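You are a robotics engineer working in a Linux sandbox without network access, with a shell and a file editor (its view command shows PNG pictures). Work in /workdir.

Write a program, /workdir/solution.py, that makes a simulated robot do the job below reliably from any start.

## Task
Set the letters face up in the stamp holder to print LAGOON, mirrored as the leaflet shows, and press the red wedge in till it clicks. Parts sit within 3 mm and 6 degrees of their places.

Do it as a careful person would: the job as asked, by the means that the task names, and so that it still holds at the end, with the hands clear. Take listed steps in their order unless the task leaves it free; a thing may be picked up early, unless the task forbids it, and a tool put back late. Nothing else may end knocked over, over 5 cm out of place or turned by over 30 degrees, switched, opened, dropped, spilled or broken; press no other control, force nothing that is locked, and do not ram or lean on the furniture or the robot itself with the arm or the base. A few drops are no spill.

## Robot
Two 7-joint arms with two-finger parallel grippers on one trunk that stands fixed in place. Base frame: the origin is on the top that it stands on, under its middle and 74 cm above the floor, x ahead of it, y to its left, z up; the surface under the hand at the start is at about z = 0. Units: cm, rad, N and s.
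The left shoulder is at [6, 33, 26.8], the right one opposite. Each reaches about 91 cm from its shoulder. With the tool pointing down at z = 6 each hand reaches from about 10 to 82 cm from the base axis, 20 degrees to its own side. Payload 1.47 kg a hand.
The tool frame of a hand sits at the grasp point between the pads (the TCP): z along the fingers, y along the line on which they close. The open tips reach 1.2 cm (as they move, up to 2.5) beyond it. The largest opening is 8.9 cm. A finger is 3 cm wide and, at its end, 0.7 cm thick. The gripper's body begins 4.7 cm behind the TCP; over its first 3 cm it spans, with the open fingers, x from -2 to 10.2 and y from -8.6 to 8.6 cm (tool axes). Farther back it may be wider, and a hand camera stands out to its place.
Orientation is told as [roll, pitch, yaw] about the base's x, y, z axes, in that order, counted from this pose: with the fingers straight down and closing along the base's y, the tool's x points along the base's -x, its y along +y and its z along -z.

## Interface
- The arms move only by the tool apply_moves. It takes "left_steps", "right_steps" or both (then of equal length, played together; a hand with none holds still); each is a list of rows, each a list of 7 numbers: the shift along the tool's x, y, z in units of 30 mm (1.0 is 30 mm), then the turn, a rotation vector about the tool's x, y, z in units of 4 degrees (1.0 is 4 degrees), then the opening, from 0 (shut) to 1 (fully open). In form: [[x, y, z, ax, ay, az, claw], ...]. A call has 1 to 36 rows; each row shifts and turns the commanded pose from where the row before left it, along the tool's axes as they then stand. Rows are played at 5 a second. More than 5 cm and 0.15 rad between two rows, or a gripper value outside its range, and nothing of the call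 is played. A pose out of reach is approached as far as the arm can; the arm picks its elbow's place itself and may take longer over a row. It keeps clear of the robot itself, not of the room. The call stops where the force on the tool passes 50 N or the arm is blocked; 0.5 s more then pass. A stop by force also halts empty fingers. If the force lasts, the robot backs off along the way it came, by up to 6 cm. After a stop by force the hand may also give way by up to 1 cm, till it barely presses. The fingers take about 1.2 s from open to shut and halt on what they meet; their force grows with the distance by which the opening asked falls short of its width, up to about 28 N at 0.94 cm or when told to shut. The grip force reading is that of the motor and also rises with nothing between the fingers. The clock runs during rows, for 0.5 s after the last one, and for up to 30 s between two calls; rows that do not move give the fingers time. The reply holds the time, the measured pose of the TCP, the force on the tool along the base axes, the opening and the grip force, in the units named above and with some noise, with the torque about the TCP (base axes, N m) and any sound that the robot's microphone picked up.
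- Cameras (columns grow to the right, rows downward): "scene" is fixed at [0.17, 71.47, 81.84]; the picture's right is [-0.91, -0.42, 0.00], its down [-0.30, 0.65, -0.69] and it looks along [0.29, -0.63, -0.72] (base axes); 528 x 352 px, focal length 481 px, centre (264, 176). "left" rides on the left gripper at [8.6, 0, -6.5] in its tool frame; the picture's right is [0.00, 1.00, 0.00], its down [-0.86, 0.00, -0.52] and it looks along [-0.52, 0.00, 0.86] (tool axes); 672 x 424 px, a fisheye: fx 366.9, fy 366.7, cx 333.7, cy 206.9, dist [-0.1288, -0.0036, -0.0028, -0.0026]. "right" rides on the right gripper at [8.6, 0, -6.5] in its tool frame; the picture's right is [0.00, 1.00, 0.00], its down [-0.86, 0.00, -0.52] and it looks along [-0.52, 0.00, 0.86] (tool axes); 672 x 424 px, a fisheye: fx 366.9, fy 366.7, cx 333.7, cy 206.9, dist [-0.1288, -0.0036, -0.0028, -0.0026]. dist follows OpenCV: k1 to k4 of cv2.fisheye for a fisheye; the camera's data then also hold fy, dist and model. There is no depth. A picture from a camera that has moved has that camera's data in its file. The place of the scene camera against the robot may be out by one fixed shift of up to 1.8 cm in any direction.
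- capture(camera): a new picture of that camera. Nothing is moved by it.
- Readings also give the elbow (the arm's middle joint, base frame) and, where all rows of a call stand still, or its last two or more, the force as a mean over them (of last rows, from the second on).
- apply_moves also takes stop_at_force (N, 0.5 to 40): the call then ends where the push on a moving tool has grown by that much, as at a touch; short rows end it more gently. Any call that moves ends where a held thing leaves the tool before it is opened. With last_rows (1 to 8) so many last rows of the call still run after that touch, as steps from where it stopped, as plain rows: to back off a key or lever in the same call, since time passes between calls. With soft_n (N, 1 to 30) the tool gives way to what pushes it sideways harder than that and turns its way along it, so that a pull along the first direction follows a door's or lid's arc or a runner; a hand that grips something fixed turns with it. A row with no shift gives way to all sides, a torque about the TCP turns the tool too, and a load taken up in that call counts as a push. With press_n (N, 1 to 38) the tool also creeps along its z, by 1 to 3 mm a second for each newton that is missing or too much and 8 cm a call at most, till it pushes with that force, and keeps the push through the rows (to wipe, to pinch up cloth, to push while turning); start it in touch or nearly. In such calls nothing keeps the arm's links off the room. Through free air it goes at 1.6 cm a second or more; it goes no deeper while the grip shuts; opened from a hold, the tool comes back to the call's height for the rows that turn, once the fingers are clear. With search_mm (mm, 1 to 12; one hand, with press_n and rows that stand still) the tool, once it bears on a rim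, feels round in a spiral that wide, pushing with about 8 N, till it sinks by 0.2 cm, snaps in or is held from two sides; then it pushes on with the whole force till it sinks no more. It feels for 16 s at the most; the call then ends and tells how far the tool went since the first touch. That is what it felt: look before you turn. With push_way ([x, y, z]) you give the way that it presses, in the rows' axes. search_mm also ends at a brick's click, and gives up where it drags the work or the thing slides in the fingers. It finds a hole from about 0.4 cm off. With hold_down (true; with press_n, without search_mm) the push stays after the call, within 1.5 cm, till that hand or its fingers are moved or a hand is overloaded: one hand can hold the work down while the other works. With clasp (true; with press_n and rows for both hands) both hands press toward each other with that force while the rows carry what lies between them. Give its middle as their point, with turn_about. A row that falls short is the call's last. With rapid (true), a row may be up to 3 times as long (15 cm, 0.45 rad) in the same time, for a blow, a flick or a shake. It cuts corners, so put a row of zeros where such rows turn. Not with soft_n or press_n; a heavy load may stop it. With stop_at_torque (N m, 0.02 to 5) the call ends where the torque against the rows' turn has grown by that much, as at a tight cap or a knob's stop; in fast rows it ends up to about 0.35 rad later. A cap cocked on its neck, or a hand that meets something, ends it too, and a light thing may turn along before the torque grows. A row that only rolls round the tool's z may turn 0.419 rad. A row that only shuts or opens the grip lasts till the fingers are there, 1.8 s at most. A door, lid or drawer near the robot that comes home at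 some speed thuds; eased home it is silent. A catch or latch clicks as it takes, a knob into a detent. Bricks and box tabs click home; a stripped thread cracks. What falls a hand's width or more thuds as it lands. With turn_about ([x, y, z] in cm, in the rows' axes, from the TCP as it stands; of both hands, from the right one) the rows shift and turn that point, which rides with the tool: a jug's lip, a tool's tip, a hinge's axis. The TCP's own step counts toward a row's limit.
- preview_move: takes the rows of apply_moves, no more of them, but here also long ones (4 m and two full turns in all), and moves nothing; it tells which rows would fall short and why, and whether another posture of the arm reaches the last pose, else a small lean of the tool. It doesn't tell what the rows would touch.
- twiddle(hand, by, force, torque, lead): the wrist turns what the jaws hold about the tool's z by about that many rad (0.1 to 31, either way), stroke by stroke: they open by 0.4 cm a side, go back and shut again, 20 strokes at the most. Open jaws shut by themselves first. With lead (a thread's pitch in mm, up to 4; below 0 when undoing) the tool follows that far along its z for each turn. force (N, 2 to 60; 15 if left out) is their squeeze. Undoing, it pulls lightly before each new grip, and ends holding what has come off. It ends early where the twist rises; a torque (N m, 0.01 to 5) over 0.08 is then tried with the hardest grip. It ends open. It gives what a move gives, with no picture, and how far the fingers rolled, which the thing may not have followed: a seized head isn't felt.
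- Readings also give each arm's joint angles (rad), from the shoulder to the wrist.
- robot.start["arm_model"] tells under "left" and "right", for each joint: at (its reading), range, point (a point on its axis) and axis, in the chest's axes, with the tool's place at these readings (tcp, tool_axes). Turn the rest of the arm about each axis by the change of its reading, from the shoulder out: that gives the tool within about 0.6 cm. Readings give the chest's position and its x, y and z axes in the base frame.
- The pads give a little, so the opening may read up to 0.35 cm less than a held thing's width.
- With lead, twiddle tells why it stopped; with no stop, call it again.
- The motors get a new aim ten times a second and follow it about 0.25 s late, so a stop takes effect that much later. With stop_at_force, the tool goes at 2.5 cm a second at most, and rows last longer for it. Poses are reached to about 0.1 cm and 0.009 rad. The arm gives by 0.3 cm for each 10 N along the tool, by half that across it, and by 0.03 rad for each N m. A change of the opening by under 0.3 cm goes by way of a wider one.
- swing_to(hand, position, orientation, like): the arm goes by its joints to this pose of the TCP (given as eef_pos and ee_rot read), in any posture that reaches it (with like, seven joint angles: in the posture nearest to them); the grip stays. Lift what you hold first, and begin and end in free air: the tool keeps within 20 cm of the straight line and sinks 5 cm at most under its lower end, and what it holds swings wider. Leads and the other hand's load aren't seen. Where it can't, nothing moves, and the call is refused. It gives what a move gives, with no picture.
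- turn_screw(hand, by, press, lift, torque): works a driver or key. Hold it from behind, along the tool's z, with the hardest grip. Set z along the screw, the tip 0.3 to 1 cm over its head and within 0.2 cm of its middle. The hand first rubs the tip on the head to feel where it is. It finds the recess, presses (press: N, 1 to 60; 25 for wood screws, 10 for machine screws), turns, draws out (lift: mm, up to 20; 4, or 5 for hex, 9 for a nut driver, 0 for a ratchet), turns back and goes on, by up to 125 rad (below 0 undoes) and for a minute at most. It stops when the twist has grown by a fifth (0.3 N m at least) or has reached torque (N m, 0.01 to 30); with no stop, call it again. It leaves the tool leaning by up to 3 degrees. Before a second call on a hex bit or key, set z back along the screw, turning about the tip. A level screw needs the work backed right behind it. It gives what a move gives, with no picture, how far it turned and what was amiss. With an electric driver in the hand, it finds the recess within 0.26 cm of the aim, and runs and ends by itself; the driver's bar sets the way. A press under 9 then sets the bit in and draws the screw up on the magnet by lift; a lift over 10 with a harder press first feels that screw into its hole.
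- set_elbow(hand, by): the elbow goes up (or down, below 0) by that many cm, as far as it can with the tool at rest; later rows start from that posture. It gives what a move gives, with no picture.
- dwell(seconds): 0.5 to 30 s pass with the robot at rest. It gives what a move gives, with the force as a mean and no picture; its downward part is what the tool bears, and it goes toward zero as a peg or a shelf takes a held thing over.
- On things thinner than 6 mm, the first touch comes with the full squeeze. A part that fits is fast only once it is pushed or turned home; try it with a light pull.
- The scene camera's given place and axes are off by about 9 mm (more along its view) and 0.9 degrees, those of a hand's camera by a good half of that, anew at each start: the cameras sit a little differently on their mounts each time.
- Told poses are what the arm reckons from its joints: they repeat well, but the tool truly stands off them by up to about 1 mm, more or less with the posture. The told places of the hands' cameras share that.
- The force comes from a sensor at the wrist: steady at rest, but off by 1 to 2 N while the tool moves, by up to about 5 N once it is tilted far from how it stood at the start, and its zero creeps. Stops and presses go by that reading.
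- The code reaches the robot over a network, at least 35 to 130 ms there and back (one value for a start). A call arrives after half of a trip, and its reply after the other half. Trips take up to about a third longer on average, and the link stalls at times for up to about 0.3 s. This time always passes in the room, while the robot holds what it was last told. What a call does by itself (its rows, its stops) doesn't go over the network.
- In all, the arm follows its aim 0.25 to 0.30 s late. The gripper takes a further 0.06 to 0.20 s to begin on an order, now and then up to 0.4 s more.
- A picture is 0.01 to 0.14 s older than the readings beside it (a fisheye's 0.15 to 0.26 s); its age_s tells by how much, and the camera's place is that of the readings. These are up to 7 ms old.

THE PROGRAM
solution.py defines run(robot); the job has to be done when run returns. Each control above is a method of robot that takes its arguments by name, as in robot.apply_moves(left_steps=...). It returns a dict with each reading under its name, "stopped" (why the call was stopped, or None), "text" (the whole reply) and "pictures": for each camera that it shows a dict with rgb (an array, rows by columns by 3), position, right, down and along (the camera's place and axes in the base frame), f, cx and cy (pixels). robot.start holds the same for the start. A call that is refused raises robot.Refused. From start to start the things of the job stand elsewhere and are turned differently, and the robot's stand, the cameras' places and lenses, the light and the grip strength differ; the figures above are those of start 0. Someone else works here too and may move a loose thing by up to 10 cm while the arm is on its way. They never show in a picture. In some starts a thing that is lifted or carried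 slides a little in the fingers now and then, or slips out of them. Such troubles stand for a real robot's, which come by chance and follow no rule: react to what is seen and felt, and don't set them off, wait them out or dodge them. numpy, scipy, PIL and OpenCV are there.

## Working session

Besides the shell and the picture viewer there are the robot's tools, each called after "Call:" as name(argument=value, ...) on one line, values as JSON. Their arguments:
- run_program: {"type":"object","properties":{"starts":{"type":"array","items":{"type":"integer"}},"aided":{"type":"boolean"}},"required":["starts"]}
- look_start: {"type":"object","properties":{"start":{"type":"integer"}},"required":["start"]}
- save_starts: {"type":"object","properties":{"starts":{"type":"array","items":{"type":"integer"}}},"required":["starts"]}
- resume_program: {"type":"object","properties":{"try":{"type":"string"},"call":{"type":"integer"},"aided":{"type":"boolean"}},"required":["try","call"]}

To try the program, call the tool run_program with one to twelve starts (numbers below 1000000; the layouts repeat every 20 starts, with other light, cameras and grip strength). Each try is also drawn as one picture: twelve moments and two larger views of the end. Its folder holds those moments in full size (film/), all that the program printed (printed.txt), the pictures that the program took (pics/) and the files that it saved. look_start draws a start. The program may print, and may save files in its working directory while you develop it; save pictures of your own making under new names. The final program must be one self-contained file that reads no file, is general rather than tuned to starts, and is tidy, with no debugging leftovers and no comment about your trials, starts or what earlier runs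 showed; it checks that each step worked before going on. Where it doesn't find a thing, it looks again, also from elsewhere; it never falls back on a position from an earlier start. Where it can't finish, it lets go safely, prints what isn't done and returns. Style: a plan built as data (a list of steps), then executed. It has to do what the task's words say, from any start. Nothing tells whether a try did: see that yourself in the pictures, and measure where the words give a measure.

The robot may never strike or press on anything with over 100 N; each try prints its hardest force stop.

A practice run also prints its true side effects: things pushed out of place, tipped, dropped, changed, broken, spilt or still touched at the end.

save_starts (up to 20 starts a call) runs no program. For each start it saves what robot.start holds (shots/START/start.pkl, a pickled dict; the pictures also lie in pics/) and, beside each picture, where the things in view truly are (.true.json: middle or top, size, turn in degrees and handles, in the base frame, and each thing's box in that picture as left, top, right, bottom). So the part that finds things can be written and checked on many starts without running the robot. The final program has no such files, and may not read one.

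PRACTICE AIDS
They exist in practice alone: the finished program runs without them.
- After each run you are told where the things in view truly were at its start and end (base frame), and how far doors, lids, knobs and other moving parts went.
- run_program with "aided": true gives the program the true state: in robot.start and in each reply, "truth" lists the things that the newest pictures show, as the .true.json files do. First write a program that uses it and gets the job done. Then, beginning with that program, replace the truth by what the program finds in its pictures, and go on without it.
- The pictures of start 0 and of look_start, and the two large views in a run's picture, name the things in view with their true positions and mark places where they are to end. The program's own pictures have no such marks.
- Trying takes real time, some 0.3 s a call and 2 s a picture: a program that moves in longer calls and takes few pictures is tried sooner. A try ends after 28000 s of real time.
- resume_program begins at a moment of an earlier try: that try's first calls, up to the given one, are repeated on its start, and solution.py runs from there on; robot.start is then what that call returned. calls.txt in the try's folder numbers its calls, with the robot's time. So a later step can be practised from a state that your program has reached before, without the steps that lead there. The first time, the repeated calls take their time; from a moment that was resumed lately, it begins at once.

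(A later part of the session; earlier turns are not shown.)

```bash
cd /workdir && cat src/p6_bench.py src/p7_hand.py src/p8_grasp.py
```

```text
# ------------------------------------------------------------------ what is known of the table

ORDER = [*WORD, WEDGE]
TABLE = span((-100, -200, -10), (200, 200, 0))


def slot_pose(slot):
    """Where a piece belongs, in the holder's axes: the letters close up to the teal stop, the wedge amid the rest."""
    size = SHAPES[ORDER[slot]].size
    start = CHANNEL[0] - sum(LETTER_WIDTHS[letter] for letter in WORD[:slot])
    middle = (start - CHANNEL[0]) / 2 if ORDER[slot] == WEDGE else start - size[0] / 2
    return frame((middle, 0, CHANNEL_FLOOR + size[2] / 2))


class Bench:
    """The holder and the leaflet, the pieces that are set and loose, and places with something not yet read."""

    def __init__(self):
        self.holder = None
        self.leaflet = None
        self.mapped = False
        self.line, self.loose, self.unread = [], [], []

    def leaflet_boxes(self):
        """Until the leaflet has been seen, all that lies beyond the board counts as leaflet."""
        half, foot = LEAFLET_SIZE[0] / 2 + 0.3, self.leaflet
        if foot is None:
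            half, foot = 40, self.holder @ frame(BOARD_SIZE[1] / 2 * Y)
        return [span((-half, -0.2, -1), (half, 19, 28.5), leaflet_front(foot)), span((-half, 0, 0), (half, 20, 3), foot)]

    def holder_boxes(self):
        """The cleats with the holder's foot, and its walls."""
        walls = [span(side * np.r_[CHANNEL * along - HOLDER_OUTSIDE * (1 - along), 0], np.r_[side * HOLDER_OUTSIDE, RAIL_TOP], self.holder)
                 for side in (-1, 1) for along in np.eye(2)]
        return [span((-9.5, -3.0, 0), (9.5, 3.0, 2.2), self.holder),
                span(np.r_[-HOLDER_OUTSIDE, 0], np.r_[HOLDER_OUTSIDE, CHANNEL_FLOOR], self.holder), *walls]

    def obstacles(self, but=None):
        if self.holder is None:
            return [TABLE, span((20, -200, 0), (200, 200, LEAFLET_SIZE[2]))]
        if not self.mapped:
            return [Box(shifted(TABLE.pose, 6 * Z), TABLE.size), *self.leaflet_boxes()]
        return [TABLE, Box(shifted(self.holder, BOARD_SIZE[2] / 2 * Z), BOARD_SIZE), *self.holder_boxes(),
                *self.leaflet_boxes(), *(piece.box for piece in self.line + self.loose if piece is not but),
                *(Box(frame(place), np.array([4.0, 4.0, 4.2])) for place in self.unread)]

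    def known(self):
        """All that is accounted for, with a margin."""
        boxes = [*self.holder_boxes(), *(piece.box for piece in self.line + self.loose)]
        return self.leaflet_boxes() + [Box(box.pose, box.size + 0.5) for box in boxes]

    def enter(self, piece, place=None):
        """Notes what has been read at a place, unless it is a piece that is known already."""
        self.unread = [other for other in self.unread if place is None or not np.allclose(other, place)]
        if piece is not None and self.is_vacant(piece.centre):
            self.loose.append(piece)

    def blockers(self, place):
        """What may hide a piece at a place."""
        board = Box(shifted(self.holder, BOARD_SIZE[2] / 2 * Z), BOARD_SIZE - 0.1)
        near = [box for box in self.holder_boxes() if box.distance(place) < 5]
        near += [piece.box for piece in self.line + self.loose if 1.3 < np.linalg.norm(piece.centre - place) < 7]
        return [board, self.leaflet_boxes()[0], *near]

    def floors(self, point, reach):
        """The heights of the level surfaces within reach of a point."""
        x, y, _ = np.abs(spot(inverse(self.holder), point))
        off_board, off_channel = (max(x - half[0], y - half[1]) for half in (BOARD_SIZE / 2, CHANNEL))
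        levels = [(0.0, off_board > -reach), (BOARD_SIZE[2], off_board < reach and off_channel > -reach),
                  (CHANNEL_FLOOR, off_channel < reach - 1.0)]
        return [level for level, is_near in levels if is_near] or [CHANNEL_FLOOR]

    def is_vacant(self, point):
        """Whether a further piece could have its middle at a point."""
        solids = [TABLE, *self.holder_boxes(), *(piece.box for piece in self.line + self.loose)]
        return all(box.distance(point) > 0.3 for box in solids)

    def is_on_holder(self, piece):
        return bool((np.abs(spot(inverse(self.holder), piece.centre)[:2]) < HOLDER_OUTSIDE + 0.8).all())

    def missing(self):
        """The kinds that the job needs more of than are known."""
        return list((Counter(ORDER) - Counter(piece.kind for piece in self.line + self.loose)).elements())

    def free_spots(self, but=None):
        """Points on the board with room all round, to put a piece down at."""
        spots = carry(self.holder, grid(np.arange(-28, 29, 2), np.arange(-10, 11, 2), [BOARD_SIZE[2]]))
        others = [*self.holder_boxes(), *(piece.box for piece in self.loose if piece is not but),
                  *(Box(frame(place), np.full(3, 3.0)) for place in self.unread)]
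        return spots[np.min([box.distance(spots) for box in others], 0) > 4.4]

# ------------------------------------------------------------------ driving one arm

ROW_SHIFT = 3.0
ROW_TURN = np.radians(4)
ALL_YAWS = np.radians(np.arange(0, 360, 15))


class Hand:
    """One arm: its readings, its moves and the room that it needs."""

    def __init__(self, robot, name, bench):
        self.robot, self.name, self.bench = robot, name, bench
        self.chain = Chain(robot.start, name)
        self.mount = Mount()
        self.other = None
        self.load = None
        self.claw = 1.0
        self.clicks = 0
        self.note(robot.start)
        self.aim = self.pose
        self.camera = inverse(self.pose) @ View(robot.start["pictures"][name], self.mount, self.pose, self.gap).told

    def note(self, reply):
        angles = Rotation.from_euler("xyz", reply[self.name + "_ee_rot"])
        self.pose = frame(reply[self.name + "_eef_pos"], angles.as_matrix() @ DOWN)
        self.q = np.array(reply[self.name + "_joint angles"], float)
        self.gap = float(reply[self.name + "_finger_gap"])
        self.clicks += bool(re.search(r"heard:.*(snap|click)", reply["text"]))
        self.stopped = reply["stopped"] or ""
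        self.fell_short = "out of reach" in reply["text"]

    def picture(self):
        self.note(self.robot.dwell(seconds=0.5))
        picture = self.robot.capture(camera=self.name)["pictures"][self.name]
        view = View(picture, self.mount, self.pose, self.gap)
        view.tool = view.told @ inverse(self.camera)
        return view

    # ---- room

    def slack(self, q, boxes, gap=None, load=None, margins=(1.2, 1.5)):
        """For each posture, the room that is left over the margins (of the fingers and load, of all else)."""
        tool, near, far = self.chain.balls(q)
        fingers, body = hand_balls(self.gap if gap is None else gap)
        if load is not None:
            fingers = np.vstack([fingers, np.c_[load.corners(), np.zeros(8)]])
        fingers, body = place_balls(tool, fingers), place_balls(tool, body)
        moving = np.concatenate([body, far], 1)
        other_tool, other_near, other_far = self.other.chain.balls(self.other.q)
        other = np.concatenate([other_near, other_far, place_balls(other_tool, hand_balls(FULL_GAP)[1])], 1)
        return np.min([room_to_boxes(fingers, boxes) - margins[0],
                       room_to_boxes(moving, boxes) - margins[1],
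                       room_to_boxes(np.concatenate([moving, near, fingers[:, ::7]], 1), STAND) - 1.5,
                       room_to_balls(np.concatenate([body[:, :-2], fingers[:, ::7]], 1), near[:, :9]) - 2.8,
                       room_to_balls(np.concatenate([moving, near, fingers[:, ::7]], 1), other) - 3.0], axis=0)

    def travel_cost(self, q, start=None):
        return (np.abs(q - (self.q if start is None else start)) * [1.5, 1.5, 1, 1, 1, 1, 0.7]).max(-1)

    def route(self, pose, q):
        """Poses with their postures that lead to the goal by swings clear of everything, or None."""
        boxes = self.bench.obstacles()
        inward = -self.bench.holder[:3, 1] if self.bench.holder is not None else -X
        lifts = [np.zeros(3), 5 * Z, 9 * Z + 5 * inward, 18 * Z + 5 * inward, 10 * Z - 6 * inward]
        hubs = [frame(self.chain.shoulder * [1, 1, 0] + turn(bearing * Z) @ (33, 0, height), tool_axes(bearing + yaw))
                for bearing in self.chain.sense * np.array([0.2, 0.8]) for yaw in (np.pi, 2.0, -2.0) for height in (20, 36)]
        poses = [shifted(end, lift) for end in (self.pose, pose) for lift in lifts] + hubs
        postures, usable = self.chain.solve(np.array(poses))
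        first, last = 0, len(lifts)
        postures[first], postures[last], usable[first], usable[last] = self.q, q, True, True
        room = self.slack(postures, boxes, load=self.load)
        least = min(0.0, room[first] - 0.15, room[last] - 0.15)
        nodes = np.flatnonzero(usable & (room >= least))
        cost = np.array([self.travel_cost(postures, start) + 0.5 for start in postures])
        clear = {}

        def is_clear(a, b):
            if (a, b) not in clear:
                shares = np.linspace(0, 1, int(8 + 16 * cost[a, b]))[:, None]
                way = postures[a] + shares * (postures[b] - postures[a])
                clear[a, b] = self.slack(way, boxes, load=self.load).min() >= least
            return clear[a, b]

        between = [n for n in nodes if n not in (first, last)]
        ways = [(first, *via, last) for count in range(3) for via in itertools.permutations(between, count)]
        ways += [(first, a, b, c, last) for a in between if a < last for b in between if b >= 2 * last
                 for c in between if last < c < 2 * last]
        for way in sorted(ways, key=lambda w: sum(cost[a, b] for a, b in zip(w, w[1:]))):
            legs = list(zip(way, way[1:]))
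            if all(clear.get(leg, True) for leg in legs) and all(is_clear(*leg) for leg in legs):
                return [(poses[n], postures[n]) for n in way[1:]]
        return None

    # ---- moves

    def swing(self, pose, q):
        angles = Rotation.from_matrix(pose[:3, :3] @ DOWN).as_euler("xyz")
        self.note(self.robot.swing_to(hand=self.name, position=pose[:3, 3].tolist(), orientation=angles.tolist(),
                                      like=q.tolist()))
        self.aim = self.pose if self.stopped else pose

    def travel(self, pose):
        """Goes through free air to a pose; tells whether it got there."""
        q, usable = self.chain.solve(pose)
        route = self.route(pose, q[0]) if usable[0] else None
        if route is None:
            return False
        try:
            for leg in route:
                self.swing(*leg)
                if self.stopped:
                    return False
        except self.robot.Refused:
            return False
        return np.linalg.norm((self.pose - pose)[:3, 3]) < 0.5

    def rows(self, pose, step):
        shift, twist = (pose - self.aim)[:3, 3], turn_vector(self.aim[:3, :3].T @ pose[:3, :3])
        count = int(np.clip(np.ceil(max(np.linalg.norm(shift) / step, np.linalg.norm(twist) / 0.1)), 1, 34))
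        return [[*((self.aim[:3, :3] @ turn(twist * i / count)).T @ shift / count / ROW_SHIFT).tolist(),
                 *(twist / count / ROW_TURN).tolist(), self.claw] for i in range(count)]

    def line(self, pose, step=2.5, **guards):
        """Goes straight to a pose; tells whether it got there without a stop."""
        self.note(self.robot.apply_moves(**{self.name + "_steps": self.rows(pose, step)}, **guards))
        arrived = not (self.stopped or self.fell_short)
        if arrived:
            self.aim = pose
        elif "force on the tool changed" in self.stopped:
            self.aim = frame(self.pose[:3, 3], pose[:3, :3])
        else:
            self.aim = self.pose
        return arrived

    def set_gap(self, gap):
        self.claw = float(np.clip(gap / FULL_GAP, 0, 1))
        self.note(self.robot.apply_moves(**{self.name + "_steps": [[0, 0, 0, 0, 0, 0, self.claw]] * 2}))
        if self.stopped:
            self.aim = self.pose

    # ---- looking

    def look(self, target, side, distance, within=0.5, yaws=ALL_YAWS):
        """A picture of a point from about that direction and distance, or None where there is no way to take it."""
        side = unit(np.asarray(side, float))
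        axes = np.array([tool_axes(yaw, lean) for yaw, lean in grid(yaws, np.radians([-30, -15, 0, 15, 30, 45]))])
        poses, costs = [], []
        for (across, down), farther in itertools.product(((0, -0.05), (0, -0.3), (0.3, -0.15), (-0.3, -0.15)), (0, 3, 7)):
            rays = axes @ self.camera[:3, :3] @ unit(np.array([across, down, 1.0]))
            off = np.arccos(np.clip(-rays @ side, -1, 1))
            places = target - rays * (distance + farther) - axes @ self.camera[:3, 3]
            poses.append(frame(places, axes)[off < within])
            costs.append(4 * off[off < within] + 0.12 * farther + np.hypot(across, down))
        poses, costs = np.concatenate(poses), np.concatenate(costs)
        boxes = self.bench.obstacles()
        for batch in np.array_split(np.argsort(costs), max(1, len(costs) // 150)):
            if not len(batch):
                break
            q, usable = self.chain.solve(poses[batch])
            usable &= self.slack(q, boxes, load=self.load) > 0
            usable &= [not any(box.hides(eye, target[None])[0] for box in self.bench.leaflet_boxes())
                       for eye in (poses[batch] @ self.camera)[:, :3, 3]]
            for index in batch[usable][np.argsort((costs[batch] + 0.35 * self.travel_cost(q))[usable])][:4]:
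                if self.travel(poses[index]):
                    return self.picture()
        return None



# ------------------------------------------------------------------ planning grasps

HOVER = 5.0
SPARE_GAP = 1.1
TIGHT = (0.2, 0.7)
STEEPEST_LEAN = np.radians(66)
RESTS = [(0, Z), (1, X), (1, -X), (1, Y), (1, -Y), (2, -Z)]


@dataclass(eq=False)
class Grasp:
    """The tool's pose in a piece's axes, the width between the pads, and the area in cm2 that a pad covers."""
    tool: np.ndarray
    width: float
    hold: float = 0.0


def hover_over(tools):
    """The poses from which the open fingers come down to these."""
    closing = tools[..., :3, 1]
    return frame(HOVER * unit(Z - closing * closing[..., 2:])) @ tools


def workable(hand, tools, width, boxes, load=None):
    """For each tool pose: its hover's posture, and whether the arm can come down to it with room for open fingers."""
    tools, gap = np.reshape(tools, (-1, 4, 4)), width + SPARE_GAP
    (low, low_ok), (high, high_ok) = hand.chain.solve(tools), hand.chain.solve(hover_over(tools))
    usable = low_ok & high_ok & (np.abs(high - low).max(1) < 0.8)
    for share, opening in ((0, width), (0, gap), (0.25, gap), (0.6, gap)):
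        if usable.any():
            usable[usable] = hand.slack((low + share * (high - low))[usable], boxes, opening, None, TIGHT) > 0
    if usable.any():
        usable[usable] = hand.slack(high[usable], boxes, gap, load) > -0.6
    return high, usable


def setting_grasps(piece):
    """From above across the letter's depth, the pads set off so that they stay clear of the piece before it."""
    width, depth, height = piece.size
    return [Grasp(frame((width / 2 - 1.55, 0, 1.15 - height / 2 + tip_reach(depth)), tool_axes(yaw)), depth) for yaw in (0, np.pi)]


def plan_setting(hand, bench, piece):
    """The piece's pose, turned round where it looks the same so, with a grasp by which it can be set; or None."""
    if not (piece.upright and piece.sure):
        return None
    options = [(piece.pose @ flip, grasp) for flip in same_looks(piece.kind) for grasp in setting_grasps(piece)]
    q, usable = workable(hand, [pose @ grasp.tool for pose, grasp in options], piece.size[1], bench.obstacles(piece))
    if not usable.any():
        return None
    return options[np.where(usable, hand.travel_cost(q) - hand.slack(q, bench.leaflet_boxes()).clip(0, 3), np.inf).argmin()]


@lru_cache
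def grasp_families(kind):
    """For each way of closing on a piece and of coming at it: (width, tool poses at many offsets, their holds)."""
    size, families = SHAPES[kind].size, []
    offsets = grid(np.arange(-0.9, 1, 0.3), [0], np.arange(-0.75, 0.7, 0.15))
    for closing, degrees in itertools.product((X, -X, Y, -Y, Z, -Z), range(0, 360, 15)):
        width, approach = size @ np.abs(closing), turn(np.radians(degrees) * closing) @ np.roll(closing, 1)
        axes = np.c_[np.cross(closing, approach), closing, approach]
        side = grid(*[np.linspace(-0.45, 0.45, 10) * length for length in size * (1 - np.abs(closing))]) @ axes
        side = np.unique(side.round(4), axis=0) - offsets[:, None]
        covered = (np.abs(side[..., 0]) < 1.4) & (side[..., 2] < -0.1) & (side[..., 2] > -2.2)
        tools = frame((offsets - tip_reach(width) * Z) @ axes.T, axes)
        families.append((width, tools, covered.mean(1) * size.prod() / width))
    return families


def hand_room(tools, width, boxes):
    """The room that the hand alone has at these poses, over the tight margins."""
    rooms = [room_to_boxes(place_balls(tools, balls), boxes) - margin
             for gap in (width, width + SPARE_GAP) for balls, margin in zip(hand_balls(gap), TIGHT)]
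    return np.min(rooms, 0)


def rest_pose(piece, up):
    """The piece on a floor at z = 0 with one of its own directions up."""
    return frame(piece.size @ np.abs(up) / 2 * Z, next(axes for axes in CUBE_TURNS if axes[2] @ up > 0.9))


def moving_grasps(hand, bench, piece, tips):
    """(grasp, rest pose) pairs by which a piece can be taken up and laid down with so many tips to go, best first."""
    boxes, pairs = bench.obstacles(piece), []
    near = [box for box in boxes if box.distance(piece.centre) < 16]
    for width, tools, holds in grasp_families(piece.kind):
        if (piece.pose @ tools[0])[2, 2] > -np.cos(STEEPEST_LEAN):
            continue
        rests = [rest_pose(piece, up) for count, up in RESTS if count == tips]
        rests = [rest for rest in rests if (rest @ tools[0])[2, 2] < -np.cos(STEEPEST_LEAN) and abs((rest @ tools[0])[2, 1]) < 0.1]
        if not rests:
            continue
        room = hand_room(piece.pose @ tools, width, near)
        for rest in rests:
            both = np.minimum(room, hand_room(rest @ tools, width, [TABLE]))
            worth = np.where((both > 0) & (holds > 0.3), holds.clip(0, 2.5) + 3 * both.clip(0, 0.3), 0)
            best = worth.argmax()
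            steepness = -(piece.pose @ tools[best])[2, 2] - (rest @ tools[best])[2, 2]
            if worth[best] > 0:
                pairs.append((worth[best] + 2 * steepness, Grasp(tools[best], width, holds[best]), rest))
    for _, grasp, rest in sorted(pairs, key=lambda pair: -pair[0]):
        if workable(hand, piece.pose @ grasp.tool, grasp.width, boxes)[1][0]:
            yield grasp, rest


def resting_places(hand, bench, piece, grasp, rest):
    """Poses on the board at which a piece in this grasp can be laid down, the handiest first."""
    spots, boxes = bench.free_spots(piece), bench.obstacles(piece)
    reach = np.linalg.norm((spots - hand.chain.shoulder)[:, :2], axis=1)
    spots = spots[np.argsort(np.linalg.norm(spots - piece.centre, axis=1) + 2 * np.maximum(np.abs(reach - 42) - 10, 0))]
    for some in np.array_split(spots, max(1, len(spots) // 12)):
        poses = np.array([flat(x, y, yaw, z) @ rest for x, y, z in some for yaw in ALL_YAWS[::2]]).reshape(-1, 4, 4)
        if len(poses):
            q, usable = workable(hand, poses @ grasp.tool, grasp.width, boxes, Box(inverse(grasp.tool), piece.size))
            yield from poses[usable][np.argsort(hand.travel_cost(q[usable]))][:6]


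def is_handy(hand, bench, piece, pose):
    """Whether a piece, once at this pose, could be set or else tipped on towards standing upright."""
    before, moved_piece = bench.loose, Piece(piece.kind, pose)
    bench.loose = [other for other in before if other is not piece]
    if moved_piece.tips_to_go:
        handy = next(moving_grasps(hand, bench, moved_piece, moved_piece.tips_to_go - 1), None)
    else:
        handy = plan_setting(hand, bench, moved_piece)
    bench.loose = before
    return handy is not None


def plan_moving(hand, bench, piece):
    """A grasp and a free place that bring a piece as near as one move can to being ready for setting; or None."""
    for tips in range(min(piece.tips_to_go + 2, 3)):
        for grasp, rest in itertools.islice(moving_grasps(hand, bench, piece, tips), 4):
            for pose in itertools.islice(resting_places(hand, bench, piece, grasp, rest), 12):
                if is_handy(hand, bench, piece, pose):
                    return grasp, pose
    return None
```

```bash
cd /workdir && cat src/p9_job.py; cat dev/spy.py dev/build.sh dev/e8.py dev/load.py
```

```text
# ------------------------------------------------------------------ the work

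CLEAR_HEIGHT = 33.0
PARKING = (-4, 84, 38)
OVERVIEWS = [((30, -12, 40), 0, 20), ((30, -30, 40), 0, 10), ((30, 8, 40), 0, 10), ((40, -12, 40), -90, 20)]
CALIBRATION_LOOKS = [(90, (0, -0.3, 1)), (0, (-0.5, 0, 1)), (180, (0.45, 0, 1)), (-90, (0, 0, 1)), (-90, (0, 0.6, 1))]
SURVEYS = [[(27, 7), (27, -8), (0, -8), (0, 7), (-27, 7), (-27, -8)],
           [(38, 10), (36, -12), (13, -13), (14, 12), (-14, 12), (-13, -13), (-36, -12), (-38, 10)]]
IN_HAND = np.array([0.4, 0.15, 0.4, 0.01, 0.2, 0.01])
LEANING = np.array([0.15, 0.15, 0.1, 0.02, 0.02, 0.03])
ELBOW_ROOM = 0.3


def is_off_robot(place, *hands):
    return all(np.linalg.norm((place - foot)[:2]) > 8 for foot in [np.zeros(3), *(hand.chain.shoulder for hand in hands)])


class Job:
    """The skills that the plan is made of. Each checks its own outcome and raises Trouble where it is wrong."""

    def __init__(self, robot):
        self.bench = Bench()
        self.hand, self.spare = (Hand(robot, name, self.bench) for name in ("right", "left"))
        self.hand.other, self.spare.other = self.spare, self.hand
        self.held = None
        self.holder_views = []
        self.surveys = 0
        self.parked = self.surveyed = self.line_checked = self.locked = self.finished = False

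    # ---- moving with checks

    def check_held(self):
        if self.held is not None and self.hand.gap < self.hand.load.size @ np.abs(self.held.pose[1, :3]) - 0.7:
            kind, self.held, self.hand.load = self.held.kind, None, None
            raise Trouble(f"the {kind} slipped out of the fingers")

    def hold(self, piece):
        self.held, self.hand.load = piece, piece and piece.box

    def travel(self, pose):
        arrived = self.hand.travel(pose)
        self.check_held()
        if not arrived:
            raise Trouble(self.hand.stopped or "there is no free way for the arm")

    def move(self, pose, step=2.5, **guards):
        arrived = self.hand.line(pose, step, **guards)
        self.check_held()
        return arrived

    def release(self):
        """Opens the fingers a little and rises from what they held."""
        self.hold(None)
        self.hand.set_gap(min(self.hand.gap, LETTER_DEPTH) + SPARE_GAP)
        self.move(hover_over(self.hand.aim))

    def looks(self, target, sides, distance, within=0.5):
        if self.hand.claw < 1:
            self.hand.set_gap(FULL_GAP)
        return [view for side in sides if (view := self.hand.look(target, side, distance, within))]

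    # ---- getting to know the table

    def make_room(self):
        for hand in (self.spare, self.hand):
            if hand.pose[2, 3] < CLEAR_HEIGHT - 1:
                hand.line(shifted(hand.aim, (CLEAR_HEIGHT - hand.pose[2, 3]) * Z), 4.0)
        poses = frame(PARKING, [tool_axes(yaw) for yaw in ALL_YAWS])
        q, usable = self.spare.chain.solve(poses)
        self.parked = any(map(self.spare.travel, poses[usable][np.argsort(self.spare.travel_cost(q[usable]))][:6]))
        if not self.parked:
            raise Trouble("the left hand can't be moved aside")

    def find_holder(self):
        bench, hand = self.bench, self.hand
        for place, *degrees in OVERVIEWS:
            if hand.travel(frame(place, tool_axes(*np.radians(degrees)))):
                views = [hand.picture()]
                bench.holder = spot_holder(views[0])
            if bench.holder is not None:
                views += [hand.look(spot(bench.holder, RAIL_TOP * Z), bench.holder[:3, :3] @ side, 20, 0.6,
                                    [heading(bench.holder) + np.radians(yaw)]) for yaw, side in CALIBRATION_LOOKS]
                self.holder_views = [view for view in views if view]
                bench.holder = calibrate(self.holder_views, bench.holder)
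            if bench.holder is not None:
                return
        raise Trouble("the stamp holder is not in sight")

    def survey(self):
        """Finds and reads all loose pieces afresh."""
        bench = self.bench
        bench.loose, bench.unread, bench.mapped = [], [], False
        views = [view for x, y in SURVEYS[self.surveys % len(SURVEYS)]
                 for view in self.looks(spot(bench.holder, (x, y, 2)), [Z], 27)]
        self.surveys += 1
        if not views:
            raise Trouble("the camera can't be brought over the board")
        if bench.leaflet is None:
            bench.leaflet = spot_leaflet(self.holder_views + views, bench.holder)
        for least in (0.6, 0.35):
            places = [place for place, mark in odd_places(views, bench.holder, bench.known()) if mark > least]
            bench.unread, bench.mapped = [place for place in places if is_off_robot(place, self.hand, self.spare)][:14], True
            for place in list(bench.unread):
                piece = read_upright(views, place, bench)
                if piece is not None:
                    bench.enter(piece, place)
            for place in list(bench.unread):
                if bench.missing():
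                    bench.enter(self.examine(place), place)
            if not bench.missing():
                break
        if bench.line:
            self.check_line()
        if bench.missing():
            self.search_holder()
        if bench.missing():
            raise Trouble("not in sight: " + ", ".join(bench.missing()))
        self.surveyed = True

    def examine(self, place):
        """The piece at a place, from close by: from above and, unless it is a letter that stands, from the sides."""
        views = self.looks(place, [Z], 16, 0.4)
        piece = read_upright(views, place, self.bench)
        if piece is None:
            views += self.looks(place, grid((-0.7, 0.7), (-0.7, 0.7), [1.1])[[0, 1, 3, 2]], 16)
        if piece is None and len(views) > 1:
            kinds = [WEDGE] if is_red(views, place) else sorted(set(WORD))
            piece = read_block(views, [place], kinds, self.bench)
        return piece

    def search_holder(self):
        """Seeks a piece that has fallen on the holder or against it."""
        bench = self.bench
        views = self.looks(spot(bench.holder, RAIL_TOP * Z), [Z, *grid((-0.6, 0.6), (-0.6, 0.6), [1.1])[[0, 1, 3, 2]]], 19)
        places = carry(bench.holder, np.r_[grid(np.linspace(-10, 10, 9), (-3.6, 3.6), [2.8]),
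                                           grid(np.linspace(-10, 10, 9), (-1.3, 1.3), (4.6, 6.6))])
        if len(views) > 2:
            bench.enter(read_block(views, places, sorted(set(bench.missing())), bench))

    # ---- taking up and laying down

    def look_again(self, piece):
        """Brings a piece's pose up to date from the hover above it; tells whether it was where it was thought."""
        view, before = self.hand.picture(), piece.pose
        if piece.upright and piece.kind != WEDGE:
            seen = read_upright([view], piece.centre, self.bench)
            if seen is None or seen.kind != piece.kind:
                raise Trouble(f"the {piece.kind} is no longer where it was")
            piece.pose = max((seen.pose @ flip for flip in same_looks(piece.kind)), key=lambda pose: pose[:3, 0] @ before[:3, 0])
        else:
            fit = fit_outline(SHAPES[piece.kind].outline, before, [view], LEVEL if piece.level else LEANING,
                              (0.35, 0.2, 0.1), self.bench.blockers(piece.centre))
            if fit.support < 0.45:
                raise Trouble(f"the {piece.kind} is no longer where it was")
            piece.pose = fit.pose
        return np.linalg.norm((piece.pose - before)[:3, 3]) < 0.5 and piece.pose[:3, 0] @ before[:3, 0] > 0.99

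    def pick(self, piece, grasp):
        """Takes a piece up; tells False where it has shifted, so that the grasp has to be planned anew."""
        hand = self.hand
        hand.set_gap(grasp.width + SPARE_GAP)
        self.travel(hover_over(piece.pose @ grasp.tool))
        if not self.look_again(piece):
            return False
        tool = piece.pose @ grasp.tool
        if not (self.move(shifted(tool, 0.6 * (hover_over(tool) - tool)[:3, 3])) and self.move(tool, 0.5, stop_at_force=6)):
            raise Trouble(f"the fingers can't get down beside the {piece.kind}")
        hand.set_gap(0)
        if not -0.45 < hand.gap - grasp.width < 0.35:
            hand.set_gap(grasp.width + SPARE_GAP)
            raise Trouble(f"the fingers did not close on the {piece.kind}")
        self.bench.loose.remove(piece)
        self.hold(Piece(piece.kind, inverse(grasp.tool), piece.sure))
        if not self.move(hover_over(tool), 1.5):
            raise Trouble(f"the {piece.kind} can't be lifted")
        return True

    def measure_held(self, view):
        """Finds how the piece sits between the fingers now."""
        axes, outline = view.tool[:3, :3], SHAPES[self.held.kind].outline
        fits = [fit_outline(outline, moved(view.tool @ self.held.pose, slide, axes), [view], IN_HAND, axes=axes)
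                for slide in grid((0, -0.4, 0.4), [0], (0, 0.4), [0], (0, -0.2, 0.2), [0])]
        best = max(fits, key=lambda fit: fit.support + 0.04 * (fit is fits[0]))
        self.check_held()
        if best.support < 0.4:
            raise Trouble(f"the {self.held.kind} does not sit in the fingers as it should")
        self.hold(Piece(self.held.kind, inverse(view.tool) @ best.pose, self.held.sure))

    def lay_down(self, pose):
        self.travel(hover_over(pose @ inverse(self.held.pose)))
        self.measure_held(self.hand.picture())
        self.lower(pose @ inverse(self.held.pose))

    def lower(self, tool):
        """Lowers the held piece till it touches, at about this pose of the tool, and lets go."""
        if self.move(shifted(tool, 0.7 * Z), 0.5, stop_at_force=6):
            self.move(shifted(tool, -0.6 * Z), 0.12, stop_at_force=4)
        self.release()

    def shift(self, piece):
        """Moves a piece to a free place, nearer to standing upright if it can."""
        bench, plan = self.bench, plan_moving(self.hand, self.bench, piece)
        if plan is None:
            raise Trouble(f"there is no way to take the {piece.kind} up")
        grasp, pose = plan
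        if self.pick(piece, grasp):
            self.lay_down(pose)
            bench.unread.append(pose[:3, 3])
            seen = self.examine(pose[:3, 3])
            if seen is None:
                raise Trouble(f"the {piece.kind} is not where it was laid")
            bench.enter(seen, pose[:3, 3])

    def fetch(self, kind):
        """Ends with a piece of that kind in the fingers, held as for setting it."""
        bench = self.bench
        for _ in range(8):
            strays = [piece for piece in bench.loose if bench.is_on_holder(piece)]
            pieces = strays or [piece for piece in bench.loose if piece.kind == kind]
            if not pieces:
                raise Trouble(f"no {kind} is known")
            piece = min(pieces, key=lambda piece: (not piece.sure, not piece.upright, -piece.centre[2]))
            plan = plan_setting(self.hand, bench, piece) if piece.kind == kind and len(strays) < 2 else None
            if plan is None:
                self.shift(piece)
                continue
            piece.pose, grasp = plan
            if self.pick(piece, grasp):
                return
        raise Trouble(f"the {kind} can't be stood upright")

    # ---- setting the line

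    def sight_holder(self, view):
        """The holder's pose as this picture shows it."""
        blockers = [piece.box for piece in self.bench.line]
        if self.held is not None:
            blockers.append(Box(view.tool @ self.held.pose, self.held.size))
        fit = fit_outline(HOLDER_OUTLINE, self.bench.holder, [view], LEVEL * [0.1, 0.1, 1, 1, 1, 0.02], (0.3, 0.2, 0.1), blockers)
        if fit.support < 0.4:
            raise Trouble("the holder's rim does not show where it should")
        return flat(fit.pose[0, 3], fit.pose[1, 3], heading(fit.pose))

    def insert(self, slot):
        """Lowers the held piece into the channel, slides a letter up to the one before it, and lets go."""
        place, is_letter = slot_pose(slot), ORDER[slot] != WEDGE
        entry = shifted(place, -ELBOW_ROOM * is_letter * X)

        def tool_at(holder, pose, rise=0.0):
            return shifted(holder @ pose @ inverse(self.held.pose), rise * Z)

        self.travel(tool_at(self.bench.holder, entry, 3.8))
        for _ in range(4):
            view = self.hand.picture()
            self.measure_held(view)
            holder = self.sight_holder(view)
            if hand_room(tool_at(holder, entry), LETTER_DEPTH, self.bench.holder_boxes()) < -0.15:
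                raise Trouble(f"the {ORDER[slot]} has slid too far in the fingers to be set")
            self.move(tool_at(holder, entry, 2.8))
            if self.move(tool_at(holder, entry, 1.2), 0.3, stop_at_force=5):
                self.move(tool_at(holder, entry, -0.5), 0.12, stop_at_force=5)
            if (self.hand.pose - tool_at(holder, entry))[2, 3] < 0.3:
                break
            self.move(shifted(self.hand.aim, (tool_at(holder, entry, 3.8) - self.hand.aim)[2, 3] * Z))
        else:
            raise Trouble(f"the {ORDER[slot]} does not go down into the channel")
        if is_letter:
            self.move(shifted(self.hand.aim, 0.12 * Z))
            self.move(shifted(self.hand.aim, (ELBOW_ROOM + 0.6) * holder[:3, 0]), 0.08, stop_at_force=3)
        self.release()

    def read_slot(self, slot, view):
        """The piece in its place as a picture shows it, or None where it isn't within the tolerance."""
        kind, holder = ORDER[slot], self.sight_holder(view)
        place = holder @ slot_pose(slot)
        others = [piece.box for index, piece in enumerate(self.bench.line) if index != slot] + self.bench.holder_boxes()
        fit = fit_outline(SHAPES[kind].outline, place, [view], LEVEL, blockers=others)
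        off = inverse(place) @ fit.pose
        if fit.support < 0.45 or np.hypot(off[0, 3], off[1, 3]) > 0.28 or abs(heading(off)) > np.radians(4):
            return None
        if kind != WEDGE:
            seen = name_letter(quarter_turns(fit.pose), [view], others)
            if not (seen.sure and seen.kind == kind and any(np.allclose(seen.pose @ flip, fit.pose) for flip in same_looks(kind))):
                return None
        return Piece(kind, self.bench.holder @ slot_pose(slot) @ off)

    def set_piece(self, slot):
        self.fetch(ORDER[slot])
        self.insert(slot)
        piece = self.read_slot(slot, self.hand.picture())
        if piece is None:
            raise Trouble(f"the {ORDER[slot]} does not sit in its place")
        self.bench.line.append(piece)

    def check_line(self):
        """Reads the line from above. What isn't right, and all after it, no longer counts as set."""
        bench, line = self.bench, self.bench.line
        middle = (line[0].centre + line[-1].centre) / 2
        views = []
        for side in (Z, bench.holder[:3, :3] @ (0, -0.4, 1)):
            views += self.looks(middle, [side], 18, 0.4)
            good = [any(self.read_slot(slot, view) for view in views) for slot in range(len(line))]
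            if all(good):
                return True
        bench.line = line[:good.index(False)]
        bench.loose += [piece for piece, is_good in zip(line, good) if is_good and piece not in bench.line]
        return False

    def proofread(self):
        self.line_checked = self.check_line()
        if not self.line_checked:
            raise Trouble("the line does not read as it should")

    def press_wedge(self):
        """Presses on the wedge with the shut finger tips, set off from the last letter, till it clicks."""
        hand, wedge = self.hand, self.bench.line[-1]
        top = spot(wedge.pose, (-0.35, 0, wedge.size[2] / 2 + tip_reach(0)))
        tools = frame(top, [tool_axes(heading(self.bench.holder) + yaw) for yaw in (-np.pi / 2, np.pi / 2)])
        q, usable = hand.chain.solve(hover_over(tools))
        tool = tools[np.where(usable, hand.travel_cost(q), np.inf).argmin()]
        hand.set_gap(0)
        self.travel(hover_over(tool))
        self.move(shifted(tool, 1.0 * Z), 0.5, stop_at_force=6)
        for force in (5, 10, 18, 28):
            self.move(shifted(tool, -1.2 * Z), 0.08, stop_at_force=force)
            self.move(shifted(tool, 0.5 * Z))
            if hand.clicks:
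                break
        self.move(hover_over(tool))
        self.locked = hand.clicks > 0
        if not self.locked:
            raise Trouble("the wedge did not click")

    def finish(self):
        if not self.check_line():
            self.locked = False
            raise Trouble("the locked line does not read as it should")
        self.withdraw()
        self.finished = True

    # ---- after trouble

    def recover(self):
        """Lays down what is held, lifts the hand off the work and has the table looked over again."""
        self.surveyed = self.line_checked = False
        try:
            if self.held is not None:
                self.put_away()
        except Trouble as trouble:
            print("While laying a piece down:", trouble)
        if self.held is not None:
            self.lower_anywhere()
        if self.hand.pose[2, 3] < 12:
            self.hand.line(shifted(self.hand.aim, (12 - self.hand.pose[2, 3]) * Z))

    def put_away(self):
        hand, held = self.hand, self.held
        self.move(shifted(hand.aim, max(0, 11 - hand.pose[2, 3]) * Z))
        piece = Piece(held.kind, hand.pose @ held.pose)
        grasp = Grasp(inverse(held.pose), hand.gap)
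        rest = rest_pose(piece, max((up for _, up in RESTS), key=lambda up: up @ piece.pose[2, :3]))
        pose = next(resting_places(hand, self.bench, piece, grasp, rest), None)
        if pose is not None:
            self.travel(hover_over(pose @ grasp.tool))
            self.lower(pose @ grasp.tool)

    def lower_anywhere(self):
        self.hand.line(shifted(self.hand.aim, -self.hand.pose[2, 3] * Z), 0.4, stop_at_force=4)
        self.release()

    def withdraw(self):
        hand = self.hand
        poses = frame(hand.chain.shoulder * [1, 1, 0] + (26, -8, CLEAR_HEIGHT), [tool_axes(yaw) for yaw in ALL_YAWS])
        q, usable = hand.chain.solve(poses)
        any(map(hand.travel, poses[usable][np.argsort(hand.travel_cost(q[usable]))][:6]))


# ------------------------------------------------------------------ the plan

@dataclass(eq=False)
class Step:
    name: str
    do: Callable
    is_done: Callable
    tries: int = 5


def make_plan(job):
    bench = job.bench

    def setting(slot):
        return Step(f"set the {ORDER[slot]} (piece {slot + 1})", partial(job.set_piece, slot), lambda: len(bench.line) > slot, 7)

    return [Step("move the left hand aside", job.make_room, lambda: job.parked, 2),
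            Step("find the holder", job.find_holder, lambda: bench.holder is not None, 2),
            Step("find the pieces", job.survey, lambda: job.surveyed),
            *[setting(slot) for slot in range(len(WORD))],
            Step("proofread the line", job.proofread, lambda: job.line_checked or job.locked),
            setting(len(WORD)),
            Step("press the wedge till it clicks", job.press_wedge, lambda: job.locked, 2),
            Step("check the stamp and take the hand away", job.finish, lambda: job.finished, 2)]


def run(robot):
    """Always does the first step of the plan that isn't done; trouble may undo earlier ones."""
    job = Job(robot)
    plan, failures = make_plan(job), Counter()
    while step := next((step for step in plan if not step.is_done()), None):
        try:
            step.do()
            print("Done:", step.name)
        except Trouble as trouble:
            print(f"Trouble at '{step.name}': {trouble}")
            job.recover()
            failures[step] += 1
            if failures[step] >= step.tries:
                job.withdraw()
                print("Not done:", "; ".join(step.name for step in plan if not step.is_done()))
                return
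    print(f"{WORD} is set and the wedge has clicked.")


# ===== development only
import pickle, time as _time
VERBOSE=False
import builtins as _b
_dbg=None
def print(*a,**k):
    global _dbg
    if _dbg is None: _dbg=open('debug.txt','w')
    _b.print(*a,**k,file=_dbg,flush=True)
    if str(a[0]).startswith(('Trouble','Not done','While','cpu','LAGOON')): _b.print(*a,**k)
class Spy:
    def __init__(s,r): s.r=r; s.truth=None; s.n=0; s.t=0; s.last=None
    def __getattr__(s,k):
        v=getattr(s.r,k)
        if k in ('apply_moves','swing_to','dwell','capture'):
            def f(**kw):
                try: rep=v(**kw)
                except s.r.Refused as e:
                    print('   [%d] REFUSED'%s.n,k,str(e)[:60],np.array(kw.get('position',0)),np.array(kw.get('like',0))); _calls.append((s.n,k,kw,'refused',s.last and {a:b for a,b in s.last.items() if a!='pictures'})); raise
                s.n+=1; _calls.append((s.n,k,kw,None,{a:b for a,b in rep.items() if a!='pictures'}))
                if 'truth' in rep and k=='capture': s.truth=rep['truth']
                if k!='capture':
                    s.t=rep['time']; s.last=rep
                    heard=[l for l in rep['text'].splitlines() if l.startswith('heard')]
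                    if rep['stopped'] or heard or 'out of reach' in rep['text']:
                        print('   [%d] t%.0f'%(s.n,s.t),k,(rep['stopped'] or '')[:60],heard,'pos',rep['right_eef_pos'],'F',rep['right_wrist_force'],'gap',rep['right_finger_gap'],'SHORT'*('out of reach' in rep['text']))
                return rep
            return f
        return v
np.set_printoptions(precision=2,suppress=True,linewidth=200)
_run=run; _log=[]; _calls=[]; _reads=[]
def _wrap(cls,name,after):
    old=getattr(cls,name)
    def new(self,*a,**k):
        r=old(self,*a,**k); after(self,r,*a,**k); return r
    setattr(cls,name,new)
def _d(p): return '%s%s %s tilt%.0f yaw%.0f'%(p.kind,'' if p.sure else '?',p.centre,np.degrees(np.arccos(np.clip(p.pose[2,2],-1,1))),np.degrees(heading(p.pose))) if p else None
def run(robot):
    spy=Spy(robot); fits=[]
    global fit_outline
    _fo=fit_outline
    def fit_outline(*a,**k):
        f=_fo(*a,**k); fits.append(f.support); return f
    def pic(self,v):
        v.call=spy.n
        _log.append(dict(tag=str(spy.n),rgb=v.rgb.astype(np.uint8),told=v.told,tool=v.tool,gap=v.gap,q=self.q,truth=spy.truth,state=pickle.dumps(dict(holder=self.bench.holder,leaflet=self.bench.leaflet,change=self.mount.change,cast=self.mount.cast,line=[(p.kind,p.pose) for p in self.bench.line],loose=[(p.kind,p.pose,p.sure) for p in self.bench.loose],load=None if self.load is None else (self.load.pose,self.load.size)))))
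    _wrap(Hand,'picture',pic)
    def mark(name,what):
        old=globals()[name]
        def new(views,place,*a,**k):
            r=old(views,place,*a,**k); _reads.append((name,[v.call for v in views],place,what(a),None if r is None or name=='odd_places' else (r.kind,r.pose,r.sure),spy.n)); return r
        globals()[name]=new
    mark('read_upright',lambda a:None); mark('read_block',lambda a:a[0]); mark('odd_places',lambda a:None)
    def near(p):
        T=[t for t in spy.truth or [] if 'block' in t['name'] or 'wedge' in t['name']]
        if not T: return ''
        t=min(T,key=lambda t:np.linalg.norm(p-t['centre'])); return 'true %s %s tilt%s yaw%s'%(t['name'][7:12],t['centre'],t['tilt'],t['yaw'])
    _wrap(Bench,'enter',lambda s,r,p,place=None: print('   [%d] enter'%spy.n,_d(p),'at',place,'sup %.2f'%(fits[-1] if fits else 0)))
    _wrap(Job,'look_again',lambda s,r,p: print('   [%d] again'%spy.n,r,_d(p),'sup %.2f'%fits[-1],near(p.centre)))
    _wrap(Job,'pick',lambda s,r,p,g: print('   [%d] t%.0f picked'%(spy.n,spy.t),r,'gap',s.hand.gap,'w',g.width,'hold %.1f'%g.hold))
    _mh=Job.measure_held
    def mh(s,v):
        b=s.held.pose; k=len(fits)
        try: _mh(s,v)
        finally:
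            if s.held: print('   [%d] held'%spy.n,s.held.kind,'shift',(s.held.pose-b)[:3,3],'turn',np.degrees(turn_vector(s.held.pose[:3,:3]@b[:3,:3].T)),'sup %.2f first %.2f'%(max(fits[k:]),fits[k]),near((v.tool@s.held.pose)[:3,3]),(v.tool@s.held.pose)[:3,3])
    Job.measure_held=mh
    def sh(s,r,v):
        if s.held: print('   [%d] holder'%spy.n,(inverse(s.bench.holder)@r)[:2,3],'%.2f deg'%np.degrees(heading(r)-heading(s.bench.holder)),'sup %.2f'%fits[-1])
    _wrap(Job,'sight_holder',sh)
    _wrap(Job,'read_slot',lambda s,r,k,v: print('   [%d] slot'%spy.n,k,None if r is None else ((inverse(s.bench.holder@slot_pose(k))@r.pose)[:2,3],round(np.degrees(heading(r.pose)-heading(s.bench.holder)),1)),'sup %.2f %.2f'%tuple(fits[-2:])))
    if VERBOSE: _wrap(Hand,'line',lambda s,r,p,*a,**k: print('      line to',p[:3,3],'miss',(s.pose-p)[:3,3],np.degrees(turn_vector(s.pose[:3,:3]@p[:3,:3].T))))
    t0=_time.process_time()
    try: _run(spy)
    finally:
        print('cpu %.0f calls %d time %.0f'%(_time.process_time()-t0,spy.n,spy.t))
        c=robot.start['pictures']['right']
        pickle.dump(dict(views=_log,calls=_calls,reads=_reads,cam={k:c[k] for k in ('f','fy','cx','cy','dist')}),open('log.pkl','wb'))
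#!/bin/bash
cd /workdir
if [ "$1" = final ]; then cat src/p*.py > solution.py; else cat src/p*.py dev/spy.py > solution.py; fi
python3 -c "import solution" && rm -rf __pycache__ && wc -l solution.py
_mp=make_plan
def make_plan(job): 
    global _job; _job=job
    return _mp(job)[:3]
_run2=run
def run(robot):
    _run2(robot); B=_job.bench
    pickle.dump(dict(holder=B.holder,leaflet=B.leaflet,loose=[(p.kind,p.pose,p.sure) for p in B.loose],unread=B.unread,lq=_job.spare.q),open('bench.pkl','wb'))
import sys,pickle,glob,types,os,time
import numpy as np, cv2
sys.path.insert(0,'/workdir/dev')
from mont import mont
S=types.ModuleType('S'); sys.modules['S']=S
for f in sorted(glob.glob('/workdir/src/p*.py')):
    exec(compile(open(f).read(),f,'exec'),S.__dict__)
np.set_printoptions(precision=3,suppress=True,linewidth=200)
RUNS={int(p.split('start')[1].split('/')[0]):p for p in sorted(glob.glob('/workdir/runs/01[0-2]_start*/data.pkl'))}
def view_of(v,cam,mount):
    T=v['told']; pic=dict(rgb=v['rgb'],position=T[:3,3],right=T[:3,0],down=T[:3,1],along=T[:3,2],**cam)
    w=S.View(pic,mount,v['tool'],v['gap']); w.tag=v['tag']; w.truth=v.get('truth'); w.q=v.get('q'); return w
def load(n,tags=None,mount=None):
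    d=pickle.load(open(RUNS[n],'rb')); mount=mount or S.Mount()
    return [view_of(v,d['cam'],mount) for v in d['views'] if tags is None or v['tag'].startswith(tags)],d['truth'],mount
def bgr(im): return np.clip(im,0,255).astype(np.uint8)[...,::-1].copy()
def th(T,name): return [t for t in T if name in t['name']]
def pose_of(t): return S.flat(*t['centre'][:2],np.radians(t['yaw']))
def loadc(n,tags=None):
    H,F,ch,cast=pickle.load(open('/workdir/dev/cal.pkl','rb'))[n]; m=S.Mount(); m.change=ch; m.cast=cast
    vs,T,m=load(n,tags,m); return vs,T,H,F
```

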